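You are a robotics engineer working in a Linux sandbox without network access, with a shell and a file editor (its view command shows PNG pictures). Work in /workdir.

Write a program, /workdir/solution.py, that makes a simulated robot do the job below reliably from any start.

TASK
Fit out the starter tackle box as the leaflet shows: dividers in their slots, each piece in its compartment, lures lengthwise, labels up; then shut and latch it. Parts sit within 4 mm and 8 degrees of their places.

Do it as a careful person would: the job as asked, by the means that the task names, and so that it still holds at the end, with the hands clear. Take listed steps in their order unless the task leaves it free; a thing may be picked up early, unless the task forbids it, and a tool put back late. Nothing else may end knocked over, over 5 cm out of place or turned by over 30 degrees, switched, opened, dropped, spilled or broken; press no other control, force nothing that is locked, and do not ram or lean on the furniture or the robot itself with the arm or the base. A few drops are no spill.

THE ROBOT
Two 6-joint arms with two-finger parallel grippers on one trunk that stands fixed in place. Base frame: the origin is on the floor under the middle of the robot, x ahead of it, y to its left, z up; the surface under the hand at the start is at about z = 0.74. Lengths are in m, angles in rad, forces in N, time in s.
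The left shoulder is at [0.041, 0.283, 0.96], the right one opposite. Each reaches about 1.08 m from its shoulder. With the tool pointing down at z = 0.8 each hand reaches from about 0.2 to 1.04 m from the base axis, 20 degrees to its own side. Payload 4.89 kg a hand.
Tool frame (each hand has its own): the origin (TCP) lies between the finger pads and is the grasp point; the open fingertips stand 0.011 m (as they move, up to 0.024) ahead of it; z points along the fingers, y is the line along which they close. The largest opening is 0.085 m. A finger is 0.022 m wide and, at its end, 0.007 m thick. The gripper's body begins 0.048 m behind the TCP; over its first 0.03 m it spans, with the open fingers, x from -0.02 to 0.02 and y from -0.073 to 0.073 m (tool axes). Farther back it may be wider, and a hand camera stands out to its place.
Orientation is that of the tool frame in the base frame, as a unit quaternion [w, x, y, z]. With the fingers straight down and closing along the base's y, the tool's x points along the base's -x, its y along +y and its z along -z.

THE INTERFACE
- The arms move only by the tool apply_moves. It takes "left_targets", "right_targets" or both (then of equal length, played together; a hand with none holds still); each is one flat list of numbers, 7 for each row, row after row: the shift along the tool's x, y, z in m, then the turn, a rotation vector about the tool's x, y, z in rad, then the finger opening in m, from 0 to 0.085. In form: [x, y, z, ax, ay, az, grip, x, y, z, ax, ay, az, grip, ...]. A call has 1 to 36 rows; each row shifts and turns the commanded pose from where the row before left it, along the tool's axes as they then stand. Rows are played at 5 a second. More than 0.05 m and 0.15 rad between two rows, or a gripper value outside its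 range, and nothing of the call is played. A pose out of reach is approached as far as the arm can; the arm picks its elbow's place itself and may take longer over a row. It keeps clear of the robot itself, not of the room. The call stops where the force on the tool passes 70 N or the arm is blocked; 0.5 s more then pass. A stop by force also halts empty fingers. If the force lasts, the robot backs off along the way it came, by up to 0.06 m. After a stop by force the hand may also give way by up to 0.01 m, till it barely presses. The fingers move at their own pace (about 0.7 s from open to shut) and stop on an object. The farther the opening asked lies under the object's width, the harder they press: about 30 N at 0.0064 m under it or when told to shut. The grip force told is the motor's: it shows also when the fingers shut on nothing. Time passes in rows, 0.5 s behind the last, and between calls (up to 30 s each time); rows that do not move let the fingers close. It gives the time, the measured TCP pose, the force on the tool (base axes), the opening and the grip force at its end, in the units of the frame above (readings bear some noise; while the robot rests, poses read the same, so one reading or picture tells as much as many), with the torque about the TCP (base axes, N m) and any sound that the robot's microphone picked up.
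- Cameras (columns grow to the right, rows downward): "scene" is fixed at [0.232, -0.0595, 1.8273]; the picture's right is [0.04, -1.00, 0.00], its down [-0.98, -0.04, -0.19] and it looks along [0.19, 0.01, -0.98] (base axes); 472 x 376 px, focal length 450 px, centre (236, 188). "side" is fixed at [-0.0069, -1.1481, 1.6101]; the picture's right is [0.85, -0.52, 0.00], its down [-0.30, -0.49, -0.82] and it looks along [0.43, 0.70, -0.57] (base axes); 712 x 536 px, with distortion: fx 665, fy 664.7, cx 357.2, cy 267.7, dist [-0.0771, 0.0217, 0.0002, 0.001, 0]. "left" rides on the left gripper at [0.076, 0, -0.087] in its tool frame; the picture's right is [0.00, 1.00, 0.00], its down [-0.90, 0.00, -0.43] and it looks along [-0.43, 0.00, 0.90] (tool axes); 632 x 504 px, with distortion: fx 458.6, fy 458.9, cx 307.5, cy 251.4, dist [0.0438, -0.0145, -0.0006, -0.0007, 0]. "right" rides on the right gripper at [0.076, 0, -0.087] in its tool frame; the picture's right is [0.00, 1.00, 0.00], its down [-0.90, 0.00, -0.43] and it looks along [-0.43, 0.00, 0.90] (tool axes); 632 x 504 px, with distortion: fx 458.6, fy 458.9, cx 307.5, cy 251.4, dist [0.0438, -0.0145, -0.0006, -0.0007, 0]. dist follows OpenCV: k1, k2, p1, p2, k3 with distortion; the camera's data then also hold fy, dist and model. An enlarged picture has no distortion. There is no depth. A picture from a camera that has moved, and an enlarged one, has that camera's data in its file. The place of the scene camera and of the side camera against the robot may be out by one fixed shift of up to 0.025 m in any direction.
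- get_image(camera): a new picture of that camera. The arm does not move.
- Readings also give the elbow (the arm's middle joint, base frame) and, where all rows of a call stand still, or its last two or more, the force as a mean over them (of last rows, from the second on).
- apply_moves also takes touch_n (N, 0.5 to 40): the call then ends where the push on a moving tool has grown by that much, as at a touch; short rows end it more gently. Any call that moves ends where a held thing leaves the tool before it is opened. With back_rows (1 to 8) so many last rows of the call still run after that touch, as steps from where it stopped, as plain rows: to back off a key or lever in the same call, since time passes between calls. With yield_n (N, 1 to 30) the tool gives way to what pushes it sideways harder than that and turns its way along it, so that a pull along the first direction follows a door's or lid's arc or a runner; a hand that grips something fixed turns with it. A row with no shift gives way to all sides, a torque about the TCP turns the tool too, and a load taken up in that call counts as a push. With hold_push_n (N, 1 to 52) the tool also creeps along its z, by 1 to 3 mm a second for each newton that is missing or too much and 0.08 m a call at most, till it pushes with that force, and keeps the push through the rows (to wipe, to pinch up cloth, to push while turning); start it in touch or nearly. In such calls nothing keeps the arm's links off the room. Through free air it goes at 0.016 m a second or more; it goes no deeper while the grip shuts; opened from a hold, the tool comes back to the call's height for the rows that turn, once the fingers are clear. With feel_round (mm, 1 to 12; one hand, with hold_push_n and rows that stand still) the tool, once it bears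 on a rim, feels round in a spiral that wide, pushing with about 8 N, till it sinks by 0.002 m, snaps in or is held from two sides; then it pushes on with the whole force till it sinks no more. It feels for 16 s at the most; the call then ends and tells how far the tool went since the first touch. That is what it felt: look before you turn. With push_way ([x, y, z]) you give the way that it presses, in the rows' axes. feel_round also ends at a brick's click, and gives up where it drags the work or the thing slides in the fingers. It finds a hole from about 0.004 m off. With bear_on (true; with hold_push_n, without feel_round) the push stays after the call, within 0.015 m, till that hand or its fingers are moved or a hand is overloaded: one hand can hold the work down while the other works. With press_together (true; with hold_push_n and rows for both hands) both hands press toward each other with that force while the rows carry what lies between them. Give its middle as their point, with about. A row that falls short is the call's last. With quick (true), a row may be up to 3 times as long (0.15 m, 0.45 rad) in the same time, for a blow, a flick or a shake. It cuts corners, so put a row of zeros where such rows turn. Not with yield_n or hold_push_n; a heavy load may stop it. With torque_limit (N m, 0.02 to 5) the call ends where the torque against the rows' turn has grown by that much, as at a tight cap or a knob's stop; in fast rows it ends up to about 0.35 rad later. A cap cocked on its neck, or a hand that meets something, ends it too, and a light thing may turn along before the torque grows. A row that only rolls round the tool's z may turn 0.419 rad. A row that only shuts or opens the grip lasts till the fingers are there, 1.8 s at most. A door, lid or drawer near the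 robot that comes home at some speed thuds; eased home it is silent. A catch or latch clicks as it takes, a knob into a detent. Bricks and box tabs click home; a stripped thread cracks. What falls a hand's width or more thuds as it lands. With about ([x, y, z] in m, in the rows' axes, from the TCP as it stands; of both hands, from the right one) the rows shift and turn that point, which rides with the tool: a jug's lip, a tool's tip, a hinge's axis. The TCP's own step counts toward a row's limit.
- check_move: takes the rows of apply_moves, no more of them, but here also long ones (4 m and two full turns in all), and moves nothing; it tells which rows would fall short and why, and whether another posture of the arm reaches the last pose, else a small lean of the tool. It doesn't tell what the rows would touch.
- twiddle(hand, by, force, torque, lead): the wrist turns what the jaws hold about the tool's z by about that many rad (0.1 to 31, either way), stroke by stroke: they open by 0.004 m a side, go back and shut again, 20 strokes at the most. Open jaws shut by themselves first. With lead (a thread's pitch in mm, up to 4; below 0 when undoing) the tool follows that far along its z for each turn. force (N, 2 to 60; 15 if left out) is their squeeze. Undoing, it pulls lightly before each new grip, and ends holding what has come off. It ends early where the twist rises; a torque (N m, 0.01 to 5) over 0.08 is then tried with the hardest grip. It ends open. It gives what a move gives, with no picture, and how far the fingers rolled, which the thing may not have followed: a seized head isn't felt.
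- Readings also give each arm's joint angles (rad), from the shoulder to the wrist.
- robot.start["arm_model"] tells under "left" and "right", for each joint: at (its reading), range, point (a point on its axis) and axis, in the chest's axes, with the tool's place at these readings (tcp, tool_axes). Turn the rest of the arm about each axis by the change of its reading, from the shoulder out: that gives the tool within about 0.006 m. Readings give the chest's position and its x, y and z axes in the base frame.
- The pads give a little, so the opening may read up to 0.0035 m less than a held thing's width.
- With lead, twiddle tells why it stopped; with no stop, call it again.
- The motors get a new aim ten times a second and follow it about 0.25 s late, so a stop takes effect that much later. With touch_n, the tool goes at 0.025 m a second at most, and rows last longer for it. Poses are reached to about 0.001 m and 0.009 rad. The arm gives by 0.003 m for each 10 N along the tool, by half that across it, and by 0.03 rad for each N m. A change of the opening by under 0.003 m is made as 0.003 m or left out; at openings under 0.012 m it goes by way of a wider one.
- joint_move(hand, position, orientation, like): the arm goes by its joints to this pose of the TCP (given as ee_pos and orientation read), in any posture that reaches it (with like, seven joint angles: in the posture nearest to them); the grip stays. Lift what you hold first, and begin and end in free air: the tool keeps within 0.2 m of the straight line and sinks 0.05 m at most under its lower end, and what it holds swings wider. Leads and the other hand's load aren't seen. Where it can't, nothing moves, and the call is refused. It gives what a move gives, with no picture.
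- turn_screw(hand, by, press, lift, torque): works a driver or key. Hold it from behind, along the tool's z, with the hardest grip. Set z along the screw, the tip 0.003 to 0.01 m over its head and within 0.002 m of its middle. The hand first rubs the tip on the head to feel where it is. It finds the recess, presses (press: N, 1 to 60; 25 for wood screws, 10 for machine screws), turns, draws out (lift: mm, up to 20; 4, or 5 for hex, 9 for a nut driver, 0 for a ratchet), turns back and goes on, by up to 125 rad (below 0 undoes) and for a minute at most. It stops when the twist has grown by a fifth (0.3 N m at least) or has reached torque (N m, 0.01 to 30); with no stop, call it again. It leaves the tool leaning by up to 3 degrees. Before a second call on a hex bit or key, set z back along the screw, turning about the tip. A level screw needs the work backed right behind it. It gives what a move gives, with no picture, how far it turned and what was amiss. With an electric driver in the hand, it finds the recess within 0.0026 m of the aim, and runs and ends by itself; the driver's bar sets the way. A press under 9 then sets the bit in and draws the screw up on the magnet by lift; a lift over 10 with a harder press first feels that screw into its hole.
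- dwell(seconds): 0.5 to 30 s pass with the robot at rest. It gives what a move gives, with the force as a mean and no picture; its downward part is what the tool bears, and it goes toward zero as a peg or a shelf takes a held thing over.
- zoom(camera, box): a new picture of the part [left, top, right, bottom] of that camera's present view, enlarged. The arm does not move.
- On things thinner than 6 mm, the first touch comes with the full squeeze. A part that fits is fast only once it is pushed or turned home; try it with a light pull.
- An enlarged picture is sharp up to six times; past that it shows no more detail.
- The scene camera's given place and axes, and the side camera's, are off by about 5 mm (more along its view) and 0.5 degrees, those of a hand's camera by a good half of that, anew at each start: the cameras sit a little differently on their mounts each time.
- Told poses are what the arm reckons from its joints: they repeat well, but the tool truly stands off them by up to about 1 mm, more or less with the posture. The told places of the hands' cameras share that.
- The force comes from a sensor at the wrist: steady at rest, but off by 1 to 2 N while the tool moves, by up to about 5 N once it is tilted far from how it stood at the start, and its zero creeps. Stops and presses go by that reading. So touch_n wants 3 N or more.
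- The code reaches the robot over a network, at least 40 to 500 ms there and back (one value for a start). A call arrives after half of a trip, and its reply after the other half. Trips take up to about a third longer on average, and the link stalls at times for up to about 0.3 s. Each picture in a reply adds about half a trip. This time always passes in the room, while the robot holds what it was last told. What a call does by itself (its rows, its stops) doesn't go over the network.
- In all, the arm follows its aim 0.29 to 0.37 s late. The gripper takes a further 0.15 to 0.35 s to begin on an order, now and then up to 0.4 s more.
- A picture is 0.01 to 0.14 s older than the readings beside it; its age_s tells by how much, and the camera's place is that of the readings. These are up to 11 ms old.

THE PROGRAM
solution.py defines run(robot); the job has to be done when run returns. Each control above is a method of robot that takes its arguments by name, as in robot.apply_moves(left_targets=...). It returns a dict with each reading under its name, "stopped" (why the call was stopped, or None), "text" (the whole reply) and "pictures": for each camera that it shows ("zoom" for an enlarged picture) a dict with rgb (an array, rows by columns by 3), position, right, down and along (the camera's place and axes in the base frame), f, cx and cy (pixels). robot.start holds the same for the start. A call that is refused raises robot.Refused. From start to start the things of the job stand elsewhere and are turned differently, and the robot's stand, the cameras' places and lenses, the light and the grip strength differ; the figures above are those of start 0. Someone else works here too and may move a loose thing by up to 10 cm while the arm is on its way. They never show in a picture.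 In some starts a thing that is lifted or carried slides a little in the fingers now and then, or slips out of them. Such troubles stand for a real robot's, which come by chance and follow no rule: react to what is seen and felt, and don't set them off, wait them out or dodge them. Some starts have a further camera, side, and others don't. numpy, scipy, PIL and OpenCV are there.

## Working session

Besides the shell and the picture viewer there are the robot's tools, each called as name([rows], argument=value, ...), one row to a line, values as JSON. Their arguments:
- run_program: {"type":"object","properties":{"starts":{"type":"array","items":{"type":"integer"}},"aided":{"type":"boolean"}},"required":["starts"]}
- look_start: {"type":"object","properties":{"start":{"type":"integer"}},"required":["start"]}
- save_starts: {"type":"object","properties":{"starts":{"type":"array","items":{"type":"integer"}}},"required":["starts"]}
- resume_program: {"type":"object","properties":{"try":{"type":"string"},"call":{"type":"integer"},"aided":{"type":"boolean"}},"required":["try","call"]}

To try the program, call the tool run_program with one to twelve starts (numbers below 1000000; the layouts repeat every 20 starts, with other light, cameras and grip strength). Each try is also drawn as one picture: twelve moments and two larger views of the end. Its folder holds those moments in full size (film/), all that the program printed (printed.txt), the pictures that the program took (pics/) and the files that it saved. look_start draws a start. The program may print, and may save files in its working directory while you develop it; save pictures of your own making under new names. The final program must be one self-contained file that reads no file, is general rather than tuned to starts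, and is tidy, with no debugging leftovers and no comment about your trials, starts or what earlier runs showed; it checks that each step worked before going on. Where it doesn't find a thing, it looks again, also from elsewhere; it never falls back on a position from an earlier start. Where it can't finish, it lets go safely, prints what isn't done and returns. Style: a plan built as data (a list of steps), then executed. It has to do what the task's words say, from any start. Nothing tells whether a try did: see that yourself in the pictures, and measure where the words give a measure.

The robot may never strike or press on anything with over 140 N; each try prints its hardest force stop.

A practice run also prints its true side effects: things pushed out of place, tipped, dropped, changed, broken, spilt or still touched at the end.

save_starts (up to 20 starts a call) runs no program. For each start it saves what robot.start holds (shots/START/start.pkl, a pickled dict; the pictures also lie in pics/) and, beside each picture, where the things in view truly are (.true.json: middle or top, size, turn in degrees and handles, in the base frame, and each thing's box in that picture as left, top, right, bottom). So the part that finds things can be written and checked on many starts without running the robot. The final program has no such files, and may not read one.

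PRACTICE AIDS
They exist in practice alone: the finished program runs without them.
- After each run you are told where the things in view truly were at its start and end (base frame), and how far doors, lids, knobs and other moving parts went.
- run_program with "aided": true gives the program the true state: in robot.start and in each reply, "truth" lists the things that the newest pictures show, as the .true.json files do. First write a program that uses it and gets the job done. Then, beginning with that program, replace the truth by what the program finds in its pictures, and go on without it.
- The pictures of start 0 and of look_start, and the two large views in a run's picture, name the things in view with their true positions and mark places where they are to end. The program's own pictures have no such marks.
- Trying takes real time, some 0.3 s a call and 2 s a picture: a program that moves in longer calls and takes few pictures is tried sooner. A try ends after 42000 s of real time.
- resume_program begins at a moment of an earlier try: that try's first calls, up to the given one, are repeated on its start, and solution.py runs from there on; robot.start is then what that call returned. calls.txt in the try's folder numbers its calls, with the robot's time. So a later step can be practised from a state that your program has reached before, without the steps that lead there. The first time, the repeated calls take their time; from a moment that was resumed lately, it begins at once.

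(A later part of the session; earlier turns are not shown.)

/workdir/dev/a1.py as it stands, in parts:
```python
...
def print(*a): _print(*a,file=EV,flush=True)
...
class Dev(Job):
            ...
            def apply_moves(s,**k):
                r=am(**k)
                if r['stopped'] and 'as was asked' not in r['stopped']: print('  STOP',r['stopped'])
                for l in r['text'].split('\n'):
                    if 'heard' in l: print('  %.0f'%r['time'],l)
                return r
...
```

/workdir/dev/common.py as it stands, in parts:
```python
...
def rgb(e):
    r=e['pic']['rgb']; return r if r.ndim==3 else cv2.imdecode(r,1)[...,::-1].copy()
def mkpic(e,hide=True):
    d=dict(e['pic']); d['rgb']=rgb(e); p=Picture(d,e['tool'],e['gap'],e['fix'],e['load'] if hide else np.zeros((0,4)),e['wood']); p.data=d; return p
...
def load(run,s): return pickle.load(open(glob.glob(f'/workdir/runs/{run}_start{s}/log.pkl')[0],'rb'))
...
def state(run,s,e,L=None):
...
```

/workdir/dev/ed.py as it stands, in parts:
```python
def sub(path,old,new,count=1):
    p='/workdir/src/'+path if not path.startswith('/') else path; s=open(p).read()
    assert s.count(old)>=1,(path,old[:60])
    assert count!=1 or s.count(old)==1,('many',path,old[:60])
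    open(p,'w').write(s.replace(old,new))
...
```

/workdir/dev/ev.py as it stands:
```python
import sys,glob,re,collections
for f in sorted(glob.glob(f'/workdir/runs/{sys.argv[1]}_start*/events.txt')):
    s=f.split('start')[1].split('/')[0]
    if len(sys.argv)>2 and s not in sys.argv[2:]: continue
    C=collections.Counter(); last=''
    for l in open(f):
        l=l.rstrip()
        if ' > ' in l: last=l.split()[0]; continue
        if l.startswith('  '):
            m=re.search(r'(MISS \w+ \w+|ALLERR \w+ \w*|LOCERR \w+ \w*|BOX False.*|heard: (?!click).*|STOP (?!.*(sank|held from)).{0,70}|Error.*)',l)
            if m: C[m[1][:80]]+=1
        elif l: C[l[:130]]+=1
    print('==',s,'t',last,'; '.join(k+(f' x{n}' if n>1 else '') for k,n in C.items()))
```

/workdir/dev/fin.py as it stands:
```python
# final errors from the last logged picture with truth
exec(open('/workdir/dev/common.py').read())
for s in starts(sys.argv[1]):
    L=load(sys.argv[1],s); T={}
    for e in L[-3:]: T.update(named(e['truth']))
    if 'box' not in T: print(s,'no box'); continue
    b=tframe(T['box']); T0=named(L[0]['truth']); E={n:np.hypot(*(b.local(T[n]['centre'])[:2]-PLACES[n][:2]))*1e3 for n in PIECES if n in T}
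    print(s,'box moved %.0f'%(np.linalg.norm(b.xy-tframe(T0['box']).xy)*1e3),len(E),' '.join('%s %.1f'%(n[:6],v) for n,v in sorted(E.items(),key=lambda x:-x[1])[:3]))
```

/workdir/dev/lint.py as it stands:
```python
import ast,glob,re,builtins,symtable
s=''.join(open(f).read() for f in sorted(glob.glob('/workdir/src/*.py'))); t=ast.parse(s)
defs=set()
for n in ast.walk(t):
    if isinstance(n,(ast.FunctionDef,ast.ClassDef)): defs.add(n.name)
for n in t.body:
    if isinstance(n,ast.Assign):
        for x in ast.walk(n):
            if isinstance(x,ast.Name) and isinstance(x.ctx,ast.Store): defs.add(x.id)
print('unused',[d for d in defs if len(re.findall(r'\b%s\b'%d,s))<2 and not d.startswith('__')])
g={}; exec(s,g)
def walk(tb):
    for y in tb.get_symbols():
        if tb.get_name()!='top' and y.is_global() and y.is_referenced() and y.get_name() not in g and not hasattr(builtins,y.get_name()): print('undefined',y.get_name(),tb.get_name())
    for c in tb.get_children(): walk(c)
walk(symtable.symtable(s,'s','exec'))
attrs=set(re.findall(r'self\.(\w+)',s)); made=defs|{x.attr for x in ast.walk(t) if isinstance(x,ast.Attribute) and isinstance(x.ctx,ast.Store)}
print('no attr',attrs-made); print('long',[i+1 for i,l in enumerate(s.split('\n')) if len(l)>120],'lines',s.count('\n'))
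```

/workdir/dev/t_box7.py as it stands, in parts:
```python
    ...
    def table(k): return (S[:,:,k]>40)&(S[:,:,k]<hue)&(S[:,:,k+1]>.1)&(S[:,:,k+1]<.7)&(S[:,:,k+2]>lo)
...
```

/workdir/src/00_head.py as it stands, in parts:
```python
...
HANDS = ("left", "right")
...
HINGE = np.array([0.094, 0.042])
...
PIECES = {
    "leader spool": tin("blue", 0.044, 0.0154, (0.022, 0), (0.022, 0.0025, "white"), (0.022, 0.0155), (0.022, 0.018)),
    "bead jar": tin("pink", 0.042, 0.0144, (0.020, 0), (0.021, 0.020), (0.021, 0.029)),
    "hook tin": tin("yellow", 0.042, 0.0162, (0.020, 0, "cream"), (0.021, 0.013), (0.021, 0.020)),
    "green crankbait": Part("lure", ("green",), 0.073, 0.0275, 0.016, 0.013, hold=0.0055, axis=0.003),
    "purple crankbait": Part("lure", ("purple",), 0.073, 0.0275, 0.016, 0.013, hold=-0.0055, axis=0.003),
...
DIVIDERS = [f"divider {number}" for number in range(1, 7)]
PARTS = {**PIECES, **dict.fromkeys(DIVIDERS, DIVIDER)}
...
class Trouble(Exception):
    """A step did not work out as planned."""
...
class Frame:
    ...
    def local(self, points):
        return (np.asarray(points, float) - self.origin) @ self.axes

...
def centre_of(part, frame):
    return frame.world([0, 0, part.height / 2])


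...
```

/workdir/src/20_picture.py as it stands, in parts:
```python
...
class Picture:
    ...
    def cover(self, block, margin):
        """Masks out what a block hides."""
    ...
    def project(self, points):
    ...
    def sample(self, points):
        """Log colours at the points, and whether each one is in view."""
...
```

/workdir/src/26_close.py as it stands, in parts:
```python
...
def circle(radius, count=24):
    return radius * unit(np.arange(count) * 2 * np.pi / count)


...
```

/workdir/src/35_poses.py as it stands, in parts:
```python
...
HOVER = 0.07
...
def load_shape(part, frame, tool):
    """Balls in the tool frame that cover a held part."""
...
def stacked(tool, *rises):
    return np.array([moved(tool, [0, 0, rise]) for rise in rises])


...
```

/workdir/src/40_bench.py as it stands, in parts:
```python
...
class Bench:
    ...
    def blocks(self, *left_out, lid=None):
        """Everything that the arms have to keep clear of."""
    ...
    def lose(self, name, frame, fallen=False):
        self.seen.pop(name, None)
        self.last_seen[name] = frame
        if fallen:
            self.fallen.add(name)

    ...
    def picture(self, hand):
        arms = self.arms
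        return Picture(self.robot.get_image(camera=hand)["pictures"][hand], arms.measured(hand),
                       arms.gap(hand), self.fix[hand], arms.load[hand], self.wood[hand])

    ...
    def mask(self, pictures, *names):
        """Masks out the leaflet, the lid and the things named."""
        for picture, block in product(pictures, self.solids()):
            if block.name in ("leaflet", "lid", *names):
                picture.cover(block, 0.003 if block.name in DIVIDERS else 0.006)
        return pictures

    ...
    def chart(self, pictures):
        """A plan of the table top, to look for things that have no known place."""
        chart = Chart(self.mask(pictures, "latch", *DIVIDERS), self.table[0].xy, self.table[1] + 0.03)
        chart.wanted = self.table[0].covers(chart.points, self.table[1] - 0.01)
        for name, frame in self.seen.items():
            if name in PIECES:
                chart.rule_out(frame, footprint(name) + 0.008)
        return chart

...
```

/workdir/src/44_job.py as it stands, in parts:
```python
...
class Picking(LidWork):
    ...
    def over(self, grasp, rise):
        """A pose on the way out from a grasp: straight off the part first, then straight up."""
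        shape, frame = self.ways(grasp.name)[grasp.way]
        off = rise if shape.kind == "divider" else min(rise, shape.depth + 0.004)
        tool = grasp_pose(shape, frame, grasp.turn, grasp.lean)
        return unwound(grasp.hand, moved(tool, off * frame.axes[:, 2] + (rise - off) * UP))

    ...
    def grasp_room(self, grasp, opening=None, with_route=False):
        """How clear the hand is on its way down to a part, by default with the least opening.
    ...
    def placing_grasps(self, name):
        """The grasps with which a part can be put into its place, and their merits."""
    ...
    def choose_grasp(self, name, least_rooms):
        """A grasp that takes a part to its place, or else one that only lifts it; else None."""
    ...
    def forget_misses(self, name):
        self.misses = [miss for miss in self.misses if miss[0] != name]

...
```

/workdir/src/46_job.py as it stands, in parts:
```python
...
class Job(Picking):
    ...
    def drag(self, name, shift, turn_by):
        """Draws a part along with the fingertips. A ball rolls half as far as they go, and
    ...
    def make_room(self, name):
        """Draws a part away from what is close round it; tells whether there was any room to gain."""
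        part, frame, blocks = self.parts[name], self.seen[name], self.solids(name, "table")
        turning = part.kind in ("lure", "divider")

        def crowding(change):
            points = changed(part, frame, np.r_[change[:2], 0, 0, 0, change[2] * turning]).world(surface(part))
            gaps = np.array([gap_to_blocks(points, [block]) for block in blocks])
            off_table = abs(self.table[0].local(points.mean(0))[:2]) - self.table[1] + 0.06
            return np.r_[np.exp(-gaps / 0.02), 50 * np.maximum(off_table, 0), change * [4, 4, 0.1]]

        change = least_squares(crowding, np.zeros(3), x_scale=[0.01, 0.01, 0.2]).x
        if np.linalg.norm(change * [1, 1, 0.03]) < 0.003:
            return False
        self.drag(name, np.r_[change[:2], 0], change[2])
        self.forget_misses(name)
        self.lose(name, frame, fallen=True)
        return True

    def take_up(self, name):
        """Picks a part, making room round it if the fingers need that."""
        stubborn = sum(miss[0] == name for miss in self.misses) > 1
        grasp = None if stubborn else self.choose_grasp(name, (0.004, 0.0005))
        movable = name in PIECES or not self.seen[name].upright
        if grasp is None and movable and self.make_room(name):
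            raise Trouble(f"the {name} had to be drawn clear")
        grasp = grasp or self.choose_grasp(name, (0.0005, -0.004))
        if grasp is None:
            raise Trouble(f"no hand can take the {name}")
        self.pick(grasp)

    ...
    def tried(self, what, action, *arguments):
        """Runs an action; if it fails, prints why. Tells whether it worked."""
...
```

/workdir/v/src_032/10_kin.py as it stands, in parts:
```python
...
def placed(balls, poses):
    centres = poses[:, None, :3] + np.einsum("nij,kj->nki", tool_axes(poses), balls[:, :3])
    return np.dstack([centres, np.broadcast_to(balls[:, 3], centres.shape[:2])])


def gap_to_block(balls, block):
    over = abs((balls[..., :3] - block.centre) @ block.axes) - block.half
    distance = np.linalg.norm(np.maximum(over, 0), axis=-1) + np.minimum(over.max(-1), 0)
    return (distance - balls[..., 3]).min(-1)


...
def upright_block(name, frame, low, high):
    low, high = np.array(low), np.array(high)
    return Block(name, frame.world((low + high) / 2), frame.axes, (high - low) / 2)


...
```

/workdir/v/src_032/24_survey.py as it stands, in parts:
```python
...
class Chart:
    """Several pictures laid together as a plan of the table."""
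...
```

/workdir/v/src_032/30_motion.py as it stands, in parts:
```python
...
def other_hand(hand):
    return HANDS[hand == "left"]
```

resume_program(try="033_start245", call=482, aided=true)

```text
start 245: the program ran to its end; ended at 1024 s after 25 calls; force stops 0; side effects: none; picture: runs/035_start245/film.png
truly, at the start (base frame, m): starter tackle box middle [0.642, -0.098, 0.76], turned -12.0 degrees; divider middle [0.737, 0.279, 0.762], turned -103.0 degrees; divider middle [0.73, 0.246, 0.762], turned -103.0 degrees; divider middle [0.722, 0.212, 0.762], turned -103.0 degrees; divider middle [0.715, 0.179, 0.762], turned -103.0 degrees; divider middle [0.708, 0.146, 0.762], turned -103.0 degrees; divider middle [0.7, 0.113, 0.762], turned -103.0 degrees; leader spool middle [0.536, 0.136, 0.749], turned -53.0 degrees; popper middle [0.583, -0.492, 0.749], turned -174.0 degrees; split shot tin middle [0.44, -0.093, 0.75], turned -163.0 degrees; bead jar middle [0.583, 0.257, 0.754], turned -77.0 degrees; bobber middle [0.446, -0.206, 0.756], turned 24.0 degrees; crankbait middle [0.538, -0.307, 0.748], turned 57.0 degrees; crankbait middle [0.451, -0.308, 0.748], turned 76.0 degrees; cannonball sinker middle [0.81, -0.303, 0.753], turned 47.0 degrees; hook tin middle [0.429, 0.123, 0.75], turned -112.0 degrees
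truly, at the end (base frame, m): starter tackle box middle [0.643, -0.095, 0.76], turned -12.0 degrees; divider middle [0.602, -0.024, 0.761], turned -12.0 degrees; divider middle [0.709, -0.046, 0.761], turned -12.0 degrees; divider middle [0.589, -0.083, 0.761], turned -11.0 degrees; divider middle [0.661, -0.099, 0.761], turned -12.0 degrees; divider middle [0.613, -0.151, 0.761], turned -12.0 degrees; divider middle [0.685, -0.166, 0.761], turned -12.0 degrees; leader spool middle [0.575, -0.019, 0.753], turned 93.0 degrees; popper middle [0.656, -0.035, 0.753], turned -13.0 degrees; split shot tin middle [0.737, -0.053, 0.754], turned -86.0 degrees; bead jar middle [0.562, -0.078, 0.758], turned -90.0 degrees; bobber middle [0.624, -0.09, 0.76], turned 103.0 degrees; crankbait middle [0.705, -0.107, 0.752], turned -12.0 degrees; crankbait middle [0.565, -0.14, 0.752], turned -13.0 degrees; cannonball sinker middle [0.648, -0.157, 0.757], turned 124.0 degrees; hook tin middle [0.712, -0.171, 0.754], turned -123.0 degrees
```

```bash
cd /workdir && tail -9 runs/035_start245/events.txt | sed 's/  */ /g' | cut -c1-230
```

```text
 1006 heard: click
 1005.9 ['right'] l [ 0. 111.7 38.1] aim [107.2 38.3] F [-0.1 12.4 -0.1] r [ 0.9 -103.4 63.2] aim [-98.7 56.2] F [ -0.5 -16. 18.3] box [ 0.8 7.4 20. ] 0
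 1010.1 ['right'] l [ -0.4 107.8 38.4] aim [107.2 38.3] F [-0.1 1.3 0. ] r [ -0.1 -123.4 63.4] aim [-122.7 63.2] F [0.2 0.6 0.6] box [ 0.7 3.3 20. ] 0
 1011.4 ['right'] l [ -0.4 107.8 38.3] aim [107.2 38.3] F [-0.1 1.2 -0.3] r [ -0.3 -123.5 113.3] aim [-122.7 113.2] F [0.4 0.3 0.2] box [ 0.7 3.3 20. ] 0
 1013.7 ['left'] l [ -0.2 111.8 97.2] aim [112.2 98.3] F [-0.4 -0.2 -0.4] r [ -0.4 -123.5 113.6] aim [-122.7 113.2] F [0.3 0.4 0.3] box [ 0.7 3.3 20. ] 0
 1017.2 ['left'] l [-352.2 506.4 359.7] aim [507.2 360. ] F [-0.3 -0.5 -0.2] r [ -0.3 -123. 113.7] aim [-122.7 113.2] F [0.2 0.5 0.6] box [ 0.7 3.3 20. ] 0
 1020.7 ['right'] l [-352.1 506.2 359.9] aim [507.2 360. ] F [-0.5 -0.4 -0.2] r [ -0.3 -28.2 170.7] aim [-28. 170.4] F [0.5 0. 0.6] box [ 0.7 3.3 20. ] 0
 1024.2 ['right'] l [-352. 506.3 359.9] aim [507.2 360. ] F [-0.3 -0.1 0.4] r [-163.4 -412.8 359.5] aim [-413.2 360. ] F [0. 0.8 0.3] box [ 0.7 3.3 20. ] 0
The box is fitted out, shut and latched.
```

```bash
cd /workdir && python dev/lint.py; cat runs/033_start245/printed.txt | head; rm -rf v/src_033; cp -r src v/src_033; cat src/*.py dev/a2.py > solution.py
```

```text
unused []
no attr set()
long [344, 769, 1370, 2050] lines 2536
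```

run_program(starts=[244,240,246,247,248,249,250,251], aided=true)

```text
start 244: the program ran to its end; ended at 913 s after 474 calls; force stops 0; side effects: none; picture: runs/036_start244/film.png
truly, at the start (base frame, m): starter tackle box middle [0.493, -0.057, 0.76], turned -179.0 degrees; divider middle [0.48, 0.3, 0.762], turned -101.0 degrees; divider middle [0.473, 0.266, 0.762], turned -101.0 degrees; divider middle [0.467, 0.233, 0.762], turned -101.0 degrees; divider middle [0.46, 0.2, 0.762], turned -101.0 degrees; divider middle [0.454, 0.166, 0.762], turned -101.0 degrees; divider middle [0.447, 0.133, 0.762], turned -101.0 degrees; leader spool middle [0.381, 0.393, 0.749], turned -64.0 degrees; popper middle [0.549, -0.394, 0.749], turned -132.0 degrees; split shot tin middle [0.631, 0.412, 0.75], turned 7.0 degrees; bead jar middle [0.325, 0.234, 0.754], turned 35.0 degrees; bobber middle [0.332, -0.135, 0.756], turned 113.0 degrees; crankbait middle [0.354, -0.219, 0.748], turned -113.0 degrees; crankbait middle [0.303, 0.014, 0.748], turned -155.0 degrees; cannonball sinker middle [0.336, -0.339, 0.753], turned -179.0 degrees; hook tin middle [0.326, 0.146, 0.75], turned 17.0 degrees
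truly, at the end (base frame, m): starter tackle box middle [0.492, -0.063, 0.76], turned -179.0 degrees; divider middle [0.548, -0.122, 0.761], turned -179.0 degrees; divider middle [0.439, -0.125, 0.761], turned -178.0 degrees; divider middle [0.547, -0.062, 0.761], turned -179.0 degrees; divider middle [0.475, -0.063, 0.761], turned -179.0 degrees; divider middle [0.509, -0.002, 0.761], turned -179.0 degrees; divider middle [0.436, -0.003, 0.761], turned -179.0 degrees; leader spool middle [0.576, -0.121, 0.753], turned -151.0 degrees; popper middle [0.492, -0.123, 0.753], turned -179.0 degrees; split shot tin middle [0.411, -0.126, 0.754], turned -74.0 degrees; bead jar middle [0.576, -0.059, 0.758], turned 38.0 degrees; bobber middle [0.51, -0.062, 0.76], turned 20.0 degrees; crankbait middle [0.427, -0.065, 0.752], turned -179.0 degrees; crankbait middle [0.556, -0.001, 0.752], turned -179.0 degrees; cannonball sinker middle [0.472, -0.003, 0.757], turned -178.0 degrees; hook tin middle [0.408, -0.004, 0.754], turned 15.0 degrees

start 240: the program ran to its end; ended at 908 s after 455 calls; force stops 1, the hardest at 70 N; side effects: none; picture: runs/036_start240/film.png
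truly, at the start (base frame, m): starter tackle box middle [0.495, -0.094, 0.76], turned -110.0 degrees; divider middle [0.53, 0.255, 0.762], turned -90.0 degrees; divider middle [0.53, 0.221, 0.762], turned -90.0 degrees; divider middle [0.53, 0.187, 0.762], turned -90.0 degrees; divider middle [0.53, 0.153, 0.762], turned -90.0 degrees; divider middle [0.53, 0.119, 0.762], turned -90.0 degrees; divider middle [0.53, 0.085, 0.762], turned -90.0 degrees; leader spool middle [0.417, 0.203, 0.749], turned 67.0 degrees; popper middle [0.588, -0.504, 0.749], turned 14.0 degrees; split shot tin middle [0.385, 0.097, 0.75], turned -139.0 degrees; bead jar middle [0.615, 0.186, 0.754], turned -73.0 degrees; bobber middle [0.615, -0.28, 0.756], turned -121.0 degrees; crankbait middle [0.452, -0.296, 0.748], turned 112.0 degrees; crankbait middle [0.313, -0.195, 0.748], turned -27.0 degrees; cannonball sinker middle [0.465, -0.431, 0.753], turned -106.0 degrees; hook tin middle [0.305, 0.007, 0.75], turned -106.0 degrees
truly, at the end (base frame, m): starter tackle box middle [0.497, -0.093, 0.76], turned -110.0 degrees; divider middle [0.574, -0.062, 0.761], turned -110.0 degrees; divider middle [0.536, -0.165, 0.761], turned -110.0 degrees; divider middle [0.515, -0.041, 0.761], turned -110.0 degrees; divider middle [0.491, -0.11, 0.761], turned -110.0 degrees; divider middle [0.446, -0.055, 0.761], turned -110.0 degrees; divider middle [0.421, -0.125, 0.761], turned -110.0 degrees; leader spool middle [0.582, -0.036, 0.753], turned 47.0 degrees; popper middle [0.554, -0.114, 0.753], turned -110.0 degrees; split shot tin middle [0.527, -0.191, 0.754], turned -150.0 degrees; bead jar middle [0.525, -0.014, 0.758], turned -63.0 degrees; bobber middle [0.504, -0.076, 0.76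], turned -140.0 degrees; crankbait middle [0.476, -0.152, 0.752], turned -110.0 degrees; crankbait middle [0.462, -0.011, 0.752], turned -111.0 degrees; cannonball sinker middle [0.434, -0.09, 0.757], turned -126.0 degrees; hook tin middle [0.412, -0.15, 0.754], turned -90.0 degrees

start 246: the program ran to its end; ended at 1006 s after 516 calls; force stops 0; side effects: none; picture: runs/036_start246/film.png
truly, at the start (base frame, m): starter tackle box middle [0.516, -0.012, 0.76], turned 17.0 degrees; divider middle [0.594, 0.352, 0.762], turned -94.0 degrees; divider middle [0.592, 0.318, 0.762], turned -94.0 degrees; divider middle [0.59, 0.284, 0.762], turned -94.0 degrees; divider middle [0.588, 0.25, 0.762], turned -94.0 degrees; divider middle [0.586, 0.216, 0.762], turned -94.0 degrees; divider middle [0.584, 0.182, 0.762], turned -94.0 degrees; leader spool middle [0.425, 0.318, 0.749], turned 143.0 degrees; popper middle [0.432, -0.244, 0.749], turned 97.0 degrees; split shot tin middle [0.326, 0.099, 0.75], turned 137.0 degrees; bead jar middle [0.448, 0.169, 0.754], turned -31.0 degrees; bobber middle [0.696, -0.138, 0.756], turned -173.0 degrees; crankbait middle [0.675, -0.291, 0.748], turned 41.0 degrees; crankbait middle [0.341, -0.003, 0.748], turned -106.0 degrees; cannonball sinker middle [0.324, -0.216, 0.753], turned -46.0 degrees; hook tin middle [0.74, 0.112, 0.75], turned 159.0 degrees
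truly, at the end (base frame, m): starter tackle box middle [0.514, -0.016, 0.76], turned 16.0 degrees; divider middle [0.444, 0.028, 0.761], turned -164.0 degrees; divider middle [0.55, 0.058, 0.761], turned -163.0 degrees; divider middle [0.461, -0.031, 0.761], turned -164.0 degrees; divider middle [0.531, -0.011, 0.761], turned -164.0 degrees; divider middle [0.514, -0.079, 0.761], turned -164.0 degrees; divider middle [0.584, -0.059, 0.761], turned -164.0 degrees; leader spool middle [0.418, 0.019, 0.753], turned -107.0 degrees; popper middle [0.497, 0.043, 0.753], turned 16.0 degrees; split shot tin middle [0.578, 0.066, 0.754], turned -113.0 degrees; bead jar middle [0.435, -0.039, 0.758], turned -48.0 degrees; bobber middle [0.498, -0.021, 0.76], turned 143.0 degrees; crankbait middle [0.577, 0.003, 0.752], turned 16.0 degrees; crankbait middle [0.469, -0.091, 0.752], turned 16.0 degrees; cannonball sinker middle [0.55, -0.068, 0.757], turned -120.0 degrees; hook tin middle [0.609, -0.051, 0.754], turned 145.0 degrees

start 247: the program ran to its end; ended at 965 s after 494 calls; force stops 0; side effects: none; picture: runs/036_start247/film.png
truly, at the start (base frame, m): starter tackle box middle [0.582, -0.009, 0.76], turned -49.0 degrees; divider middle [0.796, 0.288, 0.762], turned -86.0 degrees; divider middle [0.799, 0.254, 0.762], turned -86.0 degrees; divider middle [0.802, 0.22, 0.762], turned -86.0 degrees; divider middle [0.804, 0.186, 0.762], turned -86.0 degrees; divider middle [0.807, 0.152, 0.762], turned -86.0 degrees; divider middle [0.809, 0.118, 0.762], turned -86.0 degrees; leader spool middle [0.461, 0.283, 0.749], turned -138.0 degrees; popper middle [0.521, -0.383, 0.749], turned 36.0 degrees; split shot tin middle [0.691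, 0.317, 0.75], turned -82.0 degrees; bead jar middle [0.607, 0.274, 0.754], turned 137.0 degrees; bobber middle [0.577, -0.301, 0.756], turned -27.0 degrees; crankbait middle [0.79, -0.18, 0.748], turned 3.0 degrees; crankbait middle [0.615, -0.204, 0.748], turned -17.0 degrees; cannonball sinker middle [0.49, -0.191, 0.753], turned 29.0 degrees; hook tin middle [0.521, 0.436, 0.75], turned -152.0 degrees
truly, at the end (base frame, m): starter tackle box middle [0.577, -0.014, 0.76], turned -49.0 degrees; divider middle [0.586, 0.067, 0.761], turned -49.0 degrees; divider middle [0.66, -0.015, 0.761], turned -49.0 degrees; divider middle [0.541, 0.027, 0.761], turned -49.0 degrees; divider middle [0.59, -0.028, 0.761], turned -49.0 degrees; divider middle [0.52, -0.041, 0.761], turned -48.0 degrees; divider middle [0.568, -0.096, 0.761], turned -49.0 degrees; leader spool middle [0.568, 0.087, 0.753], turned -99.0 degrees; popper middle [0.623, 0.026, 0.753], turned -49.0 degrees; split shot tin middle [0.678, -0.036, 0.754], turned -70.0 degrees; bead jar middle [0.522, 0.048, 0.758], turned 110.0 degrees; bobber middle [0.564, 0.001, 0.76], turned 12.0 degrees; crankbait middle [0.62, -0.062, 0.752], turned -49.0 degrees; crankbait middle [0.489, -0.006, 0.752], turned -49.0 degrees; cannonball sinker middle [0.543, -0.069, 0.757], turned 71.0 degrees; hook tin middle [0.587, -0.117, 0.754], turned -136.0 degrees

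start 248: the program ran to its end; ended at 1121 s after 535 calls; force stops 0; side effects: none; picture: runs/036_start248/film.png
truly, at the start (base frame, m): starter tackle box middle [0.436, 0.058, 0.76], turned -106.0 degrees; divider middle [0.571, 0.398, 0.762], turned -90.0 degrees; divider middle [0.571, 0.364, 0.762], turned -90.0 degrees; divider middle [0.571, 0.33, 0.762], turned -90.0 degrees; divider middle [0.571, 0.296, 0.762], turned -90.0 degrees; divider middle [0.571, 0.262, 0.762], turned -90.0 degrees; divider middle [0.571, 0.228, 0.762], turned -90.0 degrees; leader spool middle [0.417, 0.328, 0.749], turned 39.0 degrees; popper middle [0.517, -0.164, 0.749], turned 17.0 degrees; split shot tin middle [0.738, 0.303, 0.75], turned 121.0 degrees; bead jar middle [0.679, 0.431, 0.754], turned -138.0 degrees; bobber middle [0.338, -0.154, 0.756], turned 75.0 degrees; crankbait middle [0.726, -0.023, 0.748], turned -175.0 degrees; crankbait middle [0.432, -0.325, 0.748], turned 137.0 degrees; cannonball sinker middle [0.602, -0.34, 0.753], turned -78.0 degrees; hook tin middle [0.565, 0.508, 0.75], turned -136.0 degrees
truly, at the end (base frame, m): starter tackle box middle [0.441, 0.055, 0.76], turned -104.0 degrees; divider middle [0.514, 0.094, 0.761], turned -104.0 degrees; divider middle [0.488, -0.013, 0.761], turned -104.0 degrees; divider middle [0.454, 0.108, 0.761], turned -104.0 degrees; divider middle [0.437, 0.038, 0.761], turned -104.0 degrees; divider middle [0.386, 0.087, 0.761], turned -104.0 degrees; divider middle [0.368, 0.016, 0.761], turned -104.0 degrees; leader spool middle [0.519, 0.121, 0.753], turned 21.0 degrees; popper middle [0.5, 0.041, 0.753], turned -104.0 degrees; split shot tin middle [0.481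, -0.038, 0.754], turned 114.0 degrees; bead jar middle [0.461, 0.135, 0.758], turned -152.0 degrees; bobber middle [0.445, 0.073, 0.76], turned 59.0 degrees; crankbait middle [0.427, -0.008, 0.752], turned -104.0 degrees; crankbait middle [0.397, 0.133, 0.752], turned -104.0 degrees; cannonball sinker middle [0.375, 0.051, 0.757], turned -91.0 degrees; hook tin middle [0.362, -0.011, 0.754], turned -147.0 degrees

start 249: the program ran to its end; ended at 919 s after 501 calls; force stops 0; side effects: none; picture: runs/036_start249/film.png
truly, at the start (base frame, m): starter tackle box middle [0.553, -0.103, 0.76], turned 63.0 degrees; divider middle [0.67, 0.251, 0.762], turned -68.0 degrees; divider middle [0.683, 0.22, 0.762], turned -68.0 degrees; divider middle [0.696, 0.188, 0.762], turned -68.0 degrees; divider middle [0.708, 0.157, 0.762], turned -68.0 degrees; divider middle [0.721, 0.125, 0.762], turned -68.0 degrees; divider middle [0.734, 0.094, 0.762], turned -68.0 degrees; leader spool middle [0.464, 0.223, 0.749], turned 125.0 degrees; popper middle [0.405, -0.389, 0.749], turned -81.0 degrees; split shot tin middle [0.544, 0.174, 0.75], turned 144.0 degrees; bead jar middle [0.494, 0.089, 0.754], turned -70.0 degrees; bobber middle [0.431, -0.282, 0.756], turned 37.0 degrees; crankbait middle [0.481, -0.4, 0.748], turned 86.0 degrees; crankbait middle [0.431, -0.483, 0.748], turned 168.0 degrees; cannonball sinker middle [0.714, -0.46, 0.753], turned -6.0 degrees; hook tin middle [0.549, 0.287, 0.75], turned -43.0 degrees
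truly, at the end (base frame, m): starter tackle box middle [0.545, -0.104, 0.76], turned 62.0 degrees; divider middle [0.465, -0.125, 0.761], turned -118.0 degrees; divider middle [0.516, -0.027, 0.761], turned -118.0 degrees; divider middle [0.52, -0.153, 0.761], turned -118.0 degrees; divider middle [0.554, -0.088, 0.761], turned -118.0 degrees; divider middle [0.591, -0.149, 0.761], turned -118.0 degrees; divider middle [0.625, -0.083, 0.761], turned -117.0 degrees; leader spool middle [0.452, -0.149, 0.753], turned 96.0 degrees; popper middle [0.491, -0.077, 0.753], turned 62.0 degrees; split shot tin middle [0.529, -0.002, 0.754], turned 119.0 degrees; bead jar middle [0.506, -0.177, 0.758], turned -67.0 degrees; bobber middle [0.536, -0.121, 0.76], turned 9.0 degrees; crankbait middle [0.574, -0.047, 0.752], turned 62.0 degrees; crankbait middle [0.57, -0.189, 0.752], turned 62.0 degrees; cannonball sinker middle [0.608, -0.116, 0.757], turned -33.0 degrees; hook tin middle [0.638, -0.058, 0.754], turned -39.0 degrees

start 250: the program ran to its end; ended at 833 s after 408 calls; force stops 0; side effects: none; picture: runs/036_start250/film.png
truly, at the start (base frame, m): starter tackle box middle [0.54, 0.023, 0.76], turned -167.0 degrees; divider middle [0.63, 0.355, 0.762], turned -90.0 degrees; divider middle [0.63, 0.321, 0.762], turned -90.0 degrees; divider middle [0.63, 0.287, 0.762], turned -90.0 degrees; divider middle [0.63, 0.253, 0.762], turned -90.0 degrees; divider middle [0.63, 0.219, 0.762], turned -90.0 degrees; divider middle [0.63, 0.185, 0.762], turned -90.0 degrees; leader spool middle [0.795, 0.145, 0.749], turned -46.0 degrees; popper middle [0.55, -0.15, 0.749], turned 166.0 degrees; split shot tin middle [0.473, 0.236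, 0.75], turned 141.0 degrees; bead jar middle [0.731, 0.425, 0.754], turned 80.0 degrees; bobber middle [0.507, -0.385, 0.756], turned 35.0 degrees; crankbait middle [0.57, -0.319, 0.748], turned -26.0 degrees; crankbait middle [0.731, -0.332, 0.748], turned -15.0 degrees; cannonball sinker middle [0.689, -0.127, 0.753], turned -4.0 degrees; hook tin middle [0.721, 0.343, 0.75], turned 103.0 degrees
truly, at the end (base frame, m): starter tackle box middle [0.539, 0.024, 0.76], turned -166.0 degrees; divider middle [0.607, -0.023, 0.761], turned -167.0 degrees; divider middle [0.499, -0.047, 0.761], turned -166.0 degrees; divider middle [0.592, 0.037, 0.761], turned -167.0 degrees; divider middle [0.521, 0.02, 0.761], turned -167.0 degrees; divider middle [0.542, 0.088, 0.761], turned -166.0 degrees; divider middle [0.471, 0.071, 0.761], turned -167.0 degrees; leader spool middle [0.633, -0.015, 0.753], turned -123.0 degrees; popper middle [0.55, -0.15, 0.749], turned 166.0 degrees; split shot tin middle [0.474, -0.053, 0.754], turned 71.0 degrees; bead jar middle [0.619, 0.042, 0.758], turned 81.0 degrees; bobber middle [0.556, 0.03, 0.76], turned -73.0 degrees; crankbait middle [0.476, 0.009, 0.752], turned -167.0 degrees; crankbait middle [0.587, 0.099, 0.752], turned -167.0 degrees; cannonball sinker middle [0.508, 0.079, 0.757], turned -78.0 degrees; hook tin middle [0.444, 0.066, 0.754], turned 112.0 degrees

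start 251: the program ran to its end; ended at 920 s after 525 calls; force stops 0; side effects: none; picture: runs/036_start251/film.png
truly, at the start (base frame, m): starter tackle box middle [0.67, -0.047, 0.76], turned -108.0 degrees; divider middle [0.732, 0.353, 0.762], turned -99.0 degrees; divider middle [0.726, 0.319, 0.762], turned -99.0 degrees; divider middle [0.721, 0.286, 0.762], turned -99.0 degrees; divider middle [0.715, 0.252, 0.762], turned -99.0 degrees; divider middle [0.71, 0.219, 0.762], turned -99.0 degrees; divider middle [0.704, 0.185, 0.762], turned -99.0 degrees; leader spool middle [0.95, 0.263, 0.749], turned 123.0 degrees; popper middle [0.543, -0.254, 0.749], turned -86.0 degrees; split shot tin middle [0.61, 0.319, 0.75], turned -12.0 degrees; bead jar middle [0.483, 0.129, 0.754], turned 79.0 degrees; bobber middle [0.66, -0.385, 0.756], turned 149.0 degrees; crankbait middle [0.555, -0.403, 0.748], turned -92.0 degrees; crankbait middle [0.858, -0.283, 0.748], turned 105.0 degrees; cannonball sinker middle [0.682, -0.258, 0.753], turned 165.0 degrees; hook tin middle [0.564, 0.408, 0.75], turned -51.0 degrees
truly, at the end (base frame, m): starter tackle box middle [0.672, -0.045, 0.76], turned -108.0 degrees; divider middle [0.747, -0.012, 0.761], turned -108.0 degrees; divider middle [0.713, -0.117, 0.761], turned -108.0 degrees; divider middle [0.689, 0.007, 0.761], turned -108.0 degrees; divider middle [0.667, -0.062, 0.761], turned -108.0 degrees; divider middle [0.619, -0.009, 0.761], turned -108.0 degrees; divider middle [0.597, -0.078, 0.761], turned -108.0 degrees; leader spool middle [0.755, 0.016, 0.753], turned 114.0 degrees; popper middle [0.729, -0.065, 0.753], turned -108.0 degrees; split shot tin middle [0.705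, -0.142, 0.754], turned -29.0 degrees; bead jar middle [0.698, 0.033, 0.758], turned 91.0 degrees; bobber middle [0.677, -0.029, 0.76], turned 130.0 degrees; crankbait middle [0.652, -0.106, 0.752], turned -108.0 degrees; crankbait middle [0.635, 0.034, 0.752], turned -108.0 degrees; cannonball sinker middle [0.608, -0.044, 0.757], turned 147.0 degrees; hook tin middle [0.589, -0.107, 0.754], turned -43.0 degrees
```

```bash
cd /workdir && python dev/ev.py 036; python dev/fin.py 036
```

```text
== 240 t 856 BOX False 0.0 shows_in_slot x5; BOX False 0.0 check_box x4; STOP stopped in row 4 (left hand): the force on the tool passed its limit a; The box is fitted out, shut and latched.
== 244 t 873 BOX False 0.0 check_box; The box is fitted out, shut and latched.
== 246 t 963 BOX False 0.0 check_box; The box is fitted out, shut and latched.
== 247 t 923 STOP stopped in row 4 (left hand): the held thing left the tool; the comman; stow bead jar: the left hand did not get there: stopped in row 4 (left hand): the held thing left the tool; the commanded pose is ; stow bead jar: the bead jar has slipped out; BOX False 0.0 check_box x2; The box is fitted out, shut and latched.
== 248 t 1070 BOX False 0.0 shows_in_slot; STOP stopped in row 3 (left hand): the held thing left the tool; the comman; BOX False 0.0 check_box; STOP stopped in row 4 (right hand): the held thing left the tool; the comma x4; heard: thud, thud; stow green crankbait: the right hand did not get there: stopped in row 4 (right hand): the held thing left the tool; the commanded; stow green crankbait: the green crankbait has slipped out; MISS all green; The box is fitted out, shut and latched.
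== 249 t 868 BOX False 0.0 shows_in_slot; LOCERR popper ; BOX False 0.0 check_box; The box is fitted out, shut and latched.
== 250 t 812 stow popper: no fingertip can get onto the popper x18; Not done: stow popper, stow sinker, stow bobber, stow purple crankbait, stow green crankbait, stow hook tin, stow bead jar, stow s
== 251 t 881 STOP stopped in row 9 (left hand): the held thing left the tool; the comman; heard: thud; stow divider 1: the left hand did not get there: stopped in row 9 (left hand): the held thing left the tool; the commanded pose is; stow divider 1: the divider 1 has slipped out; MISS all divider; STOP stopped in row 12 (left hand): the held thing left the tool; the comma; stow divider 1: the divider 1 has to be taken up anew; LOCERR popper ; BOX False 0.0 check_box; The box is fitted out, shut and latched.
240 box moved 2 9 green  1.8 bead j 1.4 split  1.1
244 box moved 6 9 bead j 2.9 leader 1.6 popper 1.5
246 box moved 4 9 sinker 2.3 green  1.7 bobber 1.5
247 box moved 7 9 hook t 1.9 leader 1.6 bobber 1.6
248 box moved 6 9 sinker 2.6 split  2.1 green  1.7
249 box moved 8 9 hook t 1.7 popper 1.6 purple 1.4
250 box moved 1 9 popper 114.9 hook t 2.8 split  2.2
251 box moved 3 9 hook t 2.3 purple 1.6 popper 1.5
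```

```bash
cd /workdir && grep -B3 -A8 "force on the tool" runs/036_start240/events.txt | cut -c1-200; grep -m1 -A4 "> stow popper" runs/036_start250/events.txt runs/032_start230/events.txt runs/0*_start210/events.txt | cut -c1-150; cat > dev/x.py <<'E'
exec(open('/workdir/dev/common.py').read())
L=load('036',250); e=L[-1]; job=state('036',250,e,L); n='popper'; f=job.seen[n]
print(job.box.local(f.origin)*1e3,np.degrees(f.yaw-job.box.yaw),job.leaflet.local(f.origin))
opts=job.placing_grasps(n); print(len(opts))
for angle in (None,*np.radians([60,45,30])):
    forks={h:job.forks([other_hand(h)],angle)[:4] if angle else [None] for h in HANDS}
    G=[g._replace(fork=k,lid=angle) if angle else g for _,g in opts for k in forks[g.hand]]
    out=[]
    for g in G:
        poses=np.array([job.over(g,r) for r in (0,.035,HOVER)])
        rising=placed(load_shape(PARTS[n],f,poses[0]),stacked(poses[0],*np.linspace(.01,HOVER,5)))
        out.append((round(job.grasp_room(g)*1e3,1),[round(gap_to_block(rising,b).min()*1e3,1) for b in job.blocks(lid=g.lid) if b.name in('lid','leaflet')][:1],round(min(gap_to_block(rising,b).min() for b in job.blocks(lid=g.lid) if b.name=='lid')*1e3,1),g.hand,round(g.turn,1),g.lean))
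    print(angle,{h:len(forks[h]) for h in HANDS},sorted(out,reverse=True)[:3])
E
OMP_NUM_THREADS=1 python dev/x.py
```

```text
  260 pick left divider 0 lean 0  room 14.0
  278 BOX False 0.0 check_box
  296 BOX False 0.0 check_box
  307 STOP stopped in row 4 (left hand): the force on the tool passed its limit at 70 N (the readings are from after the 
  307 touch 1.0
  312 BOX False 0.0 shows_in_slot
312 > stow divider 6
  312 pick left divider 0 lean 0  room 20.0
  362 BOX True 3.3 check_box
  370 touch 0.5
  375 BOX False 0.0 shows_in_slot
  slot error 1.2
runs/036_start250/events.txt:487 > stow popper
runs/036_start250/events.txt-  487 drag popper [54.5 43.6  0. ] 12
runs/036_start250/events.txt-stow popper: no fingertip can get onto the popper
runs/036_start250/events.txt-  508 drag popper [54.5 43.6  0. ] 12
runs/036_start250/events.txt-stow popper: no fingertip can get onto the popper
--
runs/032_start230/events.txt:436 > stow popper
runs/032_start230/events.txt-  436 pick right lure 0 lean 0 60 room 20.0
runs/032_start230/events.txt-  455 LOCERR popper [ 3.9 -0. ] 1
runs/032_start230/events.txt-stow popper: the popper lies the other way round
runs/032_start230/events.txt-  470 pick right lure 0 lean 0 60 room 20.0
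[-73.23 112.61   0.  ] -2.979016134238079 [-0.15  0.26  0.  ]
11
None {'left': 1, 'right': 1} [(-1000.0, [np.float64(112.1)], np.float64(-13.4), 'right', 3.1, 0.15), (-1000.0, [np.float64(112.1)], np.float64(-13.4), 'right', 3.1, 0), (-1000.0, [np.float64(112.1)], np.float64(-13.4), 'right', 3.1, -0.15)]
1.0471975511965976 {'left': 4, 'right': 4} [(np.float64(-15.7), [np.float64(112.1)], np.float64(6.9), 'right', 3.1, -0.15), (np.float64(-15.7), [np.float64(112.1)], np.float64(6.9), 'right', 3.1, -0.15), (np.float64(-15.7), [np.float64(112.1)], np.float64(6.9), 'right', 3.1, -0.15)]
0.7853981633974483 {'left': 4, 'right': 4} [(np.float64(-14.7), [np.float64(112.1)], np.float64(10.5), 'right', 3.1, 0), (np.float64(-14.7), [np.float64(112.1)], np.float64(10.5), 'right', 3.1, 0), (np.float64(-14.7), [np.float64(112.1)], np.float64(10.5), 'right', 3.1, 0)]
0.5235987755982988 {'left': 4, 'right': 4} [(np.float64(-13.6), [np.float64(112.1)], np.float64(13.1), 'right', 3.1, 0.15), (np.float64(-13.6), [np.float64(112.1)], np.float64(13.1), 'right', 3.1, 0.15), (np.float64(-13.6), [np.float64(112.1)], np.float64(13.1), 'right', 3.1, 0.15)]
```

```bash
cd /workdir && awk '$2>255 && $2<313' runs/036_start240/calls.txt | cut -c1-260; cat > dev/x.py <<'E'
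exec(open('/workdir/dev/common.py').read())
L=load('036',250); job=state('036',250,L[-1],L); f=job.seen['popper']; ims=[]
for e in [e for e in L if e['part'] in('survey','take_stock')]:
    p=mkpic(e); c=centre_of(PARTS['popper'],f)
    if not p.sample(c[None])[1][0]: continue
    job.mask([p],'latch'); im=rgb(e)[...,::-1].copy(); im[p.free<.5]=im[p.free<.5]*.5+np.array([60,0,0]); u,v=p.project(c).astype(int); cv2.circle(im,(u,v),4,(0,0,255),1)
    im=cv2.copyMakeBorder(im,130,130,130,130,0); ims.append(im[v:v+260,u:u+260]); print(e['name'],e['by'],e['hand'])
cv2.imwrite('/workdir/v/o.png',np.hstack(ims))
E
OMP_NUM_THREADS=1 python dev/x.py
```

```text
130 255.7 s apply_moves
131 256.9 s apply_moves
132 260.5 s apply_moves
133 260.8 s get_image
134 265.5 s apply_moves
135 265.8 s get_image
136 268.1 s apply_moves
137 270.0 s apply_moves
138 271.8 s apply_moves
139 273.5 s apply_moves
140 275.3 s apply_moves
141 277.7 s apply_moves
142 278.0 s get_image
143 280.0 s apply_moves
144 280.3 s get_image
145 282.4 s apply_moves
146 284.4 s apply_moves
147 288.0 s apply_moves
148 290.1 s apply_moves
149 291.7 s apply_moves
150 293.8 s apply_moves
151 295.6 s apply_moves
152 295.9 s get_image
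153 298.6 s apply_moves
154 298.9 s get_image
155 301.2 s apply_moves
156 302.8 s apply_moves
157 305.7 s apply_moves
158 307.3 s apply_moves
159 308.5 s apply_moves
160 312.1 s apply_moves
161 312.4 s get_image
views_of_table survey right
views_of_table survey left
views_of_table survey right
views_of_table survey left
views_of_table survey right
views_of_table survey right
```

View /workdir/v/o.png

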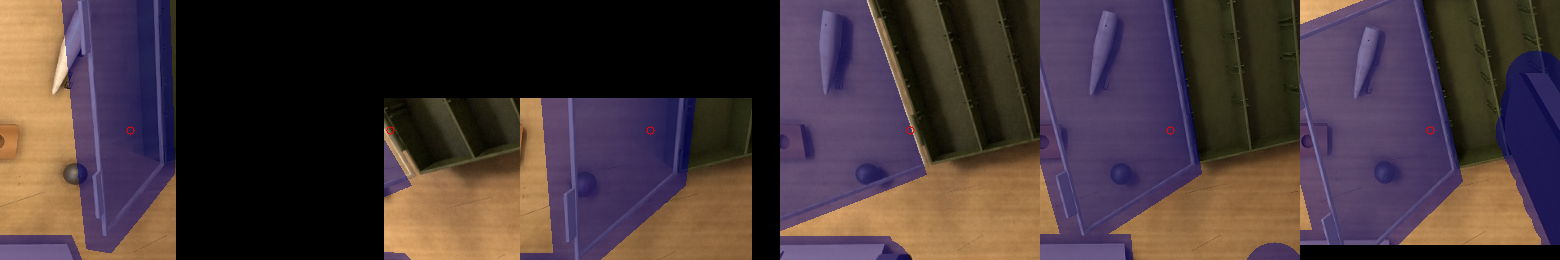

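```bash
cd /workdir && cat > dev/x.py <<'E'
exec(open('/workdir/dev/ed.py').read())
sub('40_bench.py','''        chart = Chart(self.mask(pictures, "latch", *DIVIDERS), self.table[0].xy, self.table[1] + 0.03)
''','''        for picture in self.mask(pictures, "latch", *DIVIDERS):
            picture.cover(upright_block("hinge", self.box, [-0.115, *HINGE], [0.115, *HINGE + 0.01]), 0.004)
        chart = Chart(pictures, self.table[0].xy, self.table[1] + 0.03)
''')
sub('46_job.py','''        """Draws a part away from what is close round it; tells whether there was any room to gain."""''','''        """Draws a part away from what is close round it."""''')
sub('46_job.py','''< 0.003:
            return False
        self.drag(name, np.r_[change[:2], 0], change[2])
        self.forget_misses(name)
        self.lose(name, frame, fallen=True)
        return True
''','''< 0.003:
            raise Trouble("there is none to gain")
        self.drag(name, np.r_[change[:2], 0], change[2])
        self.forget_misses(name)
        self.lose(name, frame, fallen=True)
''')
sub('46_job.py','''        movable = name in PIECES or not self.seen[name].upright
        if grasp is None and movable and self.make_room(name):
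            raise Trouble(f"the {name} had to be drawn clear")
        grasp = grasp or self.choose_grasp(name, (0.0005, -0.004))
        if grasp is None:
            raise Trouble(f"no hand can take the {name}")
''','''        if grasp is None and self.searches[name]:
            movable = name in PIECES or not self.seen[name].upright
            if movable and self.tried(f"make room round the {name}", self.make_room, name):
                raise Trouble(f"the {name} had to be drawn clear")
            grasp = self.choose_grasp(name, (0.0005, -0.004))
        if grasp is None:
            self.lose(name, self.seen[name])
            raise Trouble(f"no hand can take the {name} where it seems to be")
''')
E
python dev/x.py; cat > solution.py <<'E'
def run(robot):
    r=robot.start; print(r['left_ee_pos'],r['left_wrist_force'],r['left_finger_gap'],r['left_orientation'])
    print([t for t in r.get('truth',[]) if t['name']=='divider'][4])
    r=robot.apply_moves(left_targets=[0,0,.001,0,0,0,.014]*8,touch_n=3); print(r['text'][:700])
    print([t for t in r.get('truth',[]) if t['name']=='divider'][4])
E
```

```text
(no output)
```

resume_program(try="036_start240", call=157, aided=true)

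```text
start 240: the program ran to its end; ended at 307 s after 1 calls; force stops 1, the hardest at 70 N; side effects: none; picture: runs/037_start240/film.png
truly, at the start (base frame, m): starter tackle box middle [0.495, -0.094, 0.76], turned -110.0 degrees; divider middle [0.53, 0.255, 0.762], turned -90.0 degrees; divider middle [0.53, 0.221, 0.762], turned -90.0 degrees; divider middle [0.53, 0.187, 0.762], turned -90.0 degrees; divider middle [0.53, 0.153, 0.762], turned -90.0 degrees; divider middle [0.53, 0.119, 0.762], turned -90.0 degrees; divider middle [0.53, 0.085, 0.762], turned -90.0 degrees; leader spool middle [0.417, 0.203, 0.749], turned 67.0 degrees; popper middle [0.588, -0.504, 0.749], turned 14.0 degrees; split shot tin middle [0.385, 0.097, 0.75], turned -139.0 degrees; bead jar middle [0.615, 0.186, 0.754], turned -73.0 degrees; bobber middle [0.615, -0.28, 0.756], turned -121.0 degrees; crankbait middle [0.452, -0.296, 0.748], turned 112.0 degrees; crankbait middle [0.313, -0.195, 0.748], turned -27.0 degrees; cannonball sinker middle [0.465, -0.431, 0.753], turned -106.0 degrees; hook tin middle [0.305, 0.007, 0.75], turned -106.0 degrees
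truly, at the end (base frame, m): starter tackle box middle [0.494, -0.093, 0.76], turned -110.0 degrees; divider middle [0.57, -0.062, 0.761], turned -110.0 degrees; divider middle [0.533, -0.165, 0.761], turned -110.0 degrees; divider middle [0.512, -0.042, 0.761], turned -109.0 degrees; divider middle [0.487, -0.11, 0.761], turned -109.0 degrees; divider middle [0.443, -0.056, 0.761], turned -109.0 degrees; divider middle [0.531, 0.08, 0.763], turned -89.0 degrees; leader spool middle [0.417, 0.203, 0.749], turned 67.0 degrees; popper middle [0.588, -0.504, 0.749], turned 14.0 degrees; split shot tin middle [0.385, 0.097, 0.75], turned -139.0 degrees; bead jar middle [0.615, 0.186, 0.754], turned -73.0 degrees; bobber middle [0.615, -0.28, 0.756], turned -121.0 degrees; crankbait middle [0.452, -0.296, 0.748], turned 112.0 degrees; crankbait middle [0.313, -0.195, 0.748], turned -27.0 degrees; cannonball sinker middle [0.465, -0.431, 0.753], turned -106.0 degrees; hook tin middle [0.305, 0.007, 0.75], turned -106.0 degrees
[0.4458, -0.0454, 0.8059] [0.2, 0.0, -0.2] 0.014 [0.0, 0.17, 0.985, -0.002]
{'name': 'divider', 'centre': [0.442, -0.056, 0.761], 'size': [0.002, 0.057, 0.035], 'yaw': -110.0, 'tilt': 0, 'foot_top_z': [0.744, 0.779]}
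time: 307.3
left_ee_pos: [0.4466, -0.0461, 0.8037]
left_orientation: [-0.001, 0.17, 0.985, -0.003]
left_wrist_force: [0.3, 0.1, 0.2]
left_moment: [0.01, 0.05, -0.01]
left_finger_gap: 0.014
left_finger_force: 0.0
left_joint angles: [0.653, 0.532, 0.0, 1.836, 2.37, 1.566, 0.312]
left_elbow: [0.2272, 0.2831, 1.3261]
right_ee_pos: [0.3992, -0.4701, 1.0997]
right_orientation: [-0.002, 0.001, 1.0, -0.001]
right_wrist_force: [0.2, 0.1, 0.2]
right_moment: [0.0, 0.02, -0.02]
right_finger_gap: 0.0852
right_finger_force: 0.0
right_joint angles: [-0.546, -0.426, 0.0, 2.009, 1.581, 1.574, -0.545]
right_elbow: [-0.0861, -0.323, 1.347]
left joints allow a turn about the tool's z of: [3.316, -2.618]
chest p
{'name': 'divider', 'centre': [0.443, -0.056, 0.761], 'size': [0.002, 0.057, 0.035], 'yaw': -109.0, 'tilt': 0, 'foot_top_z': [0.744, 0.779]}
```

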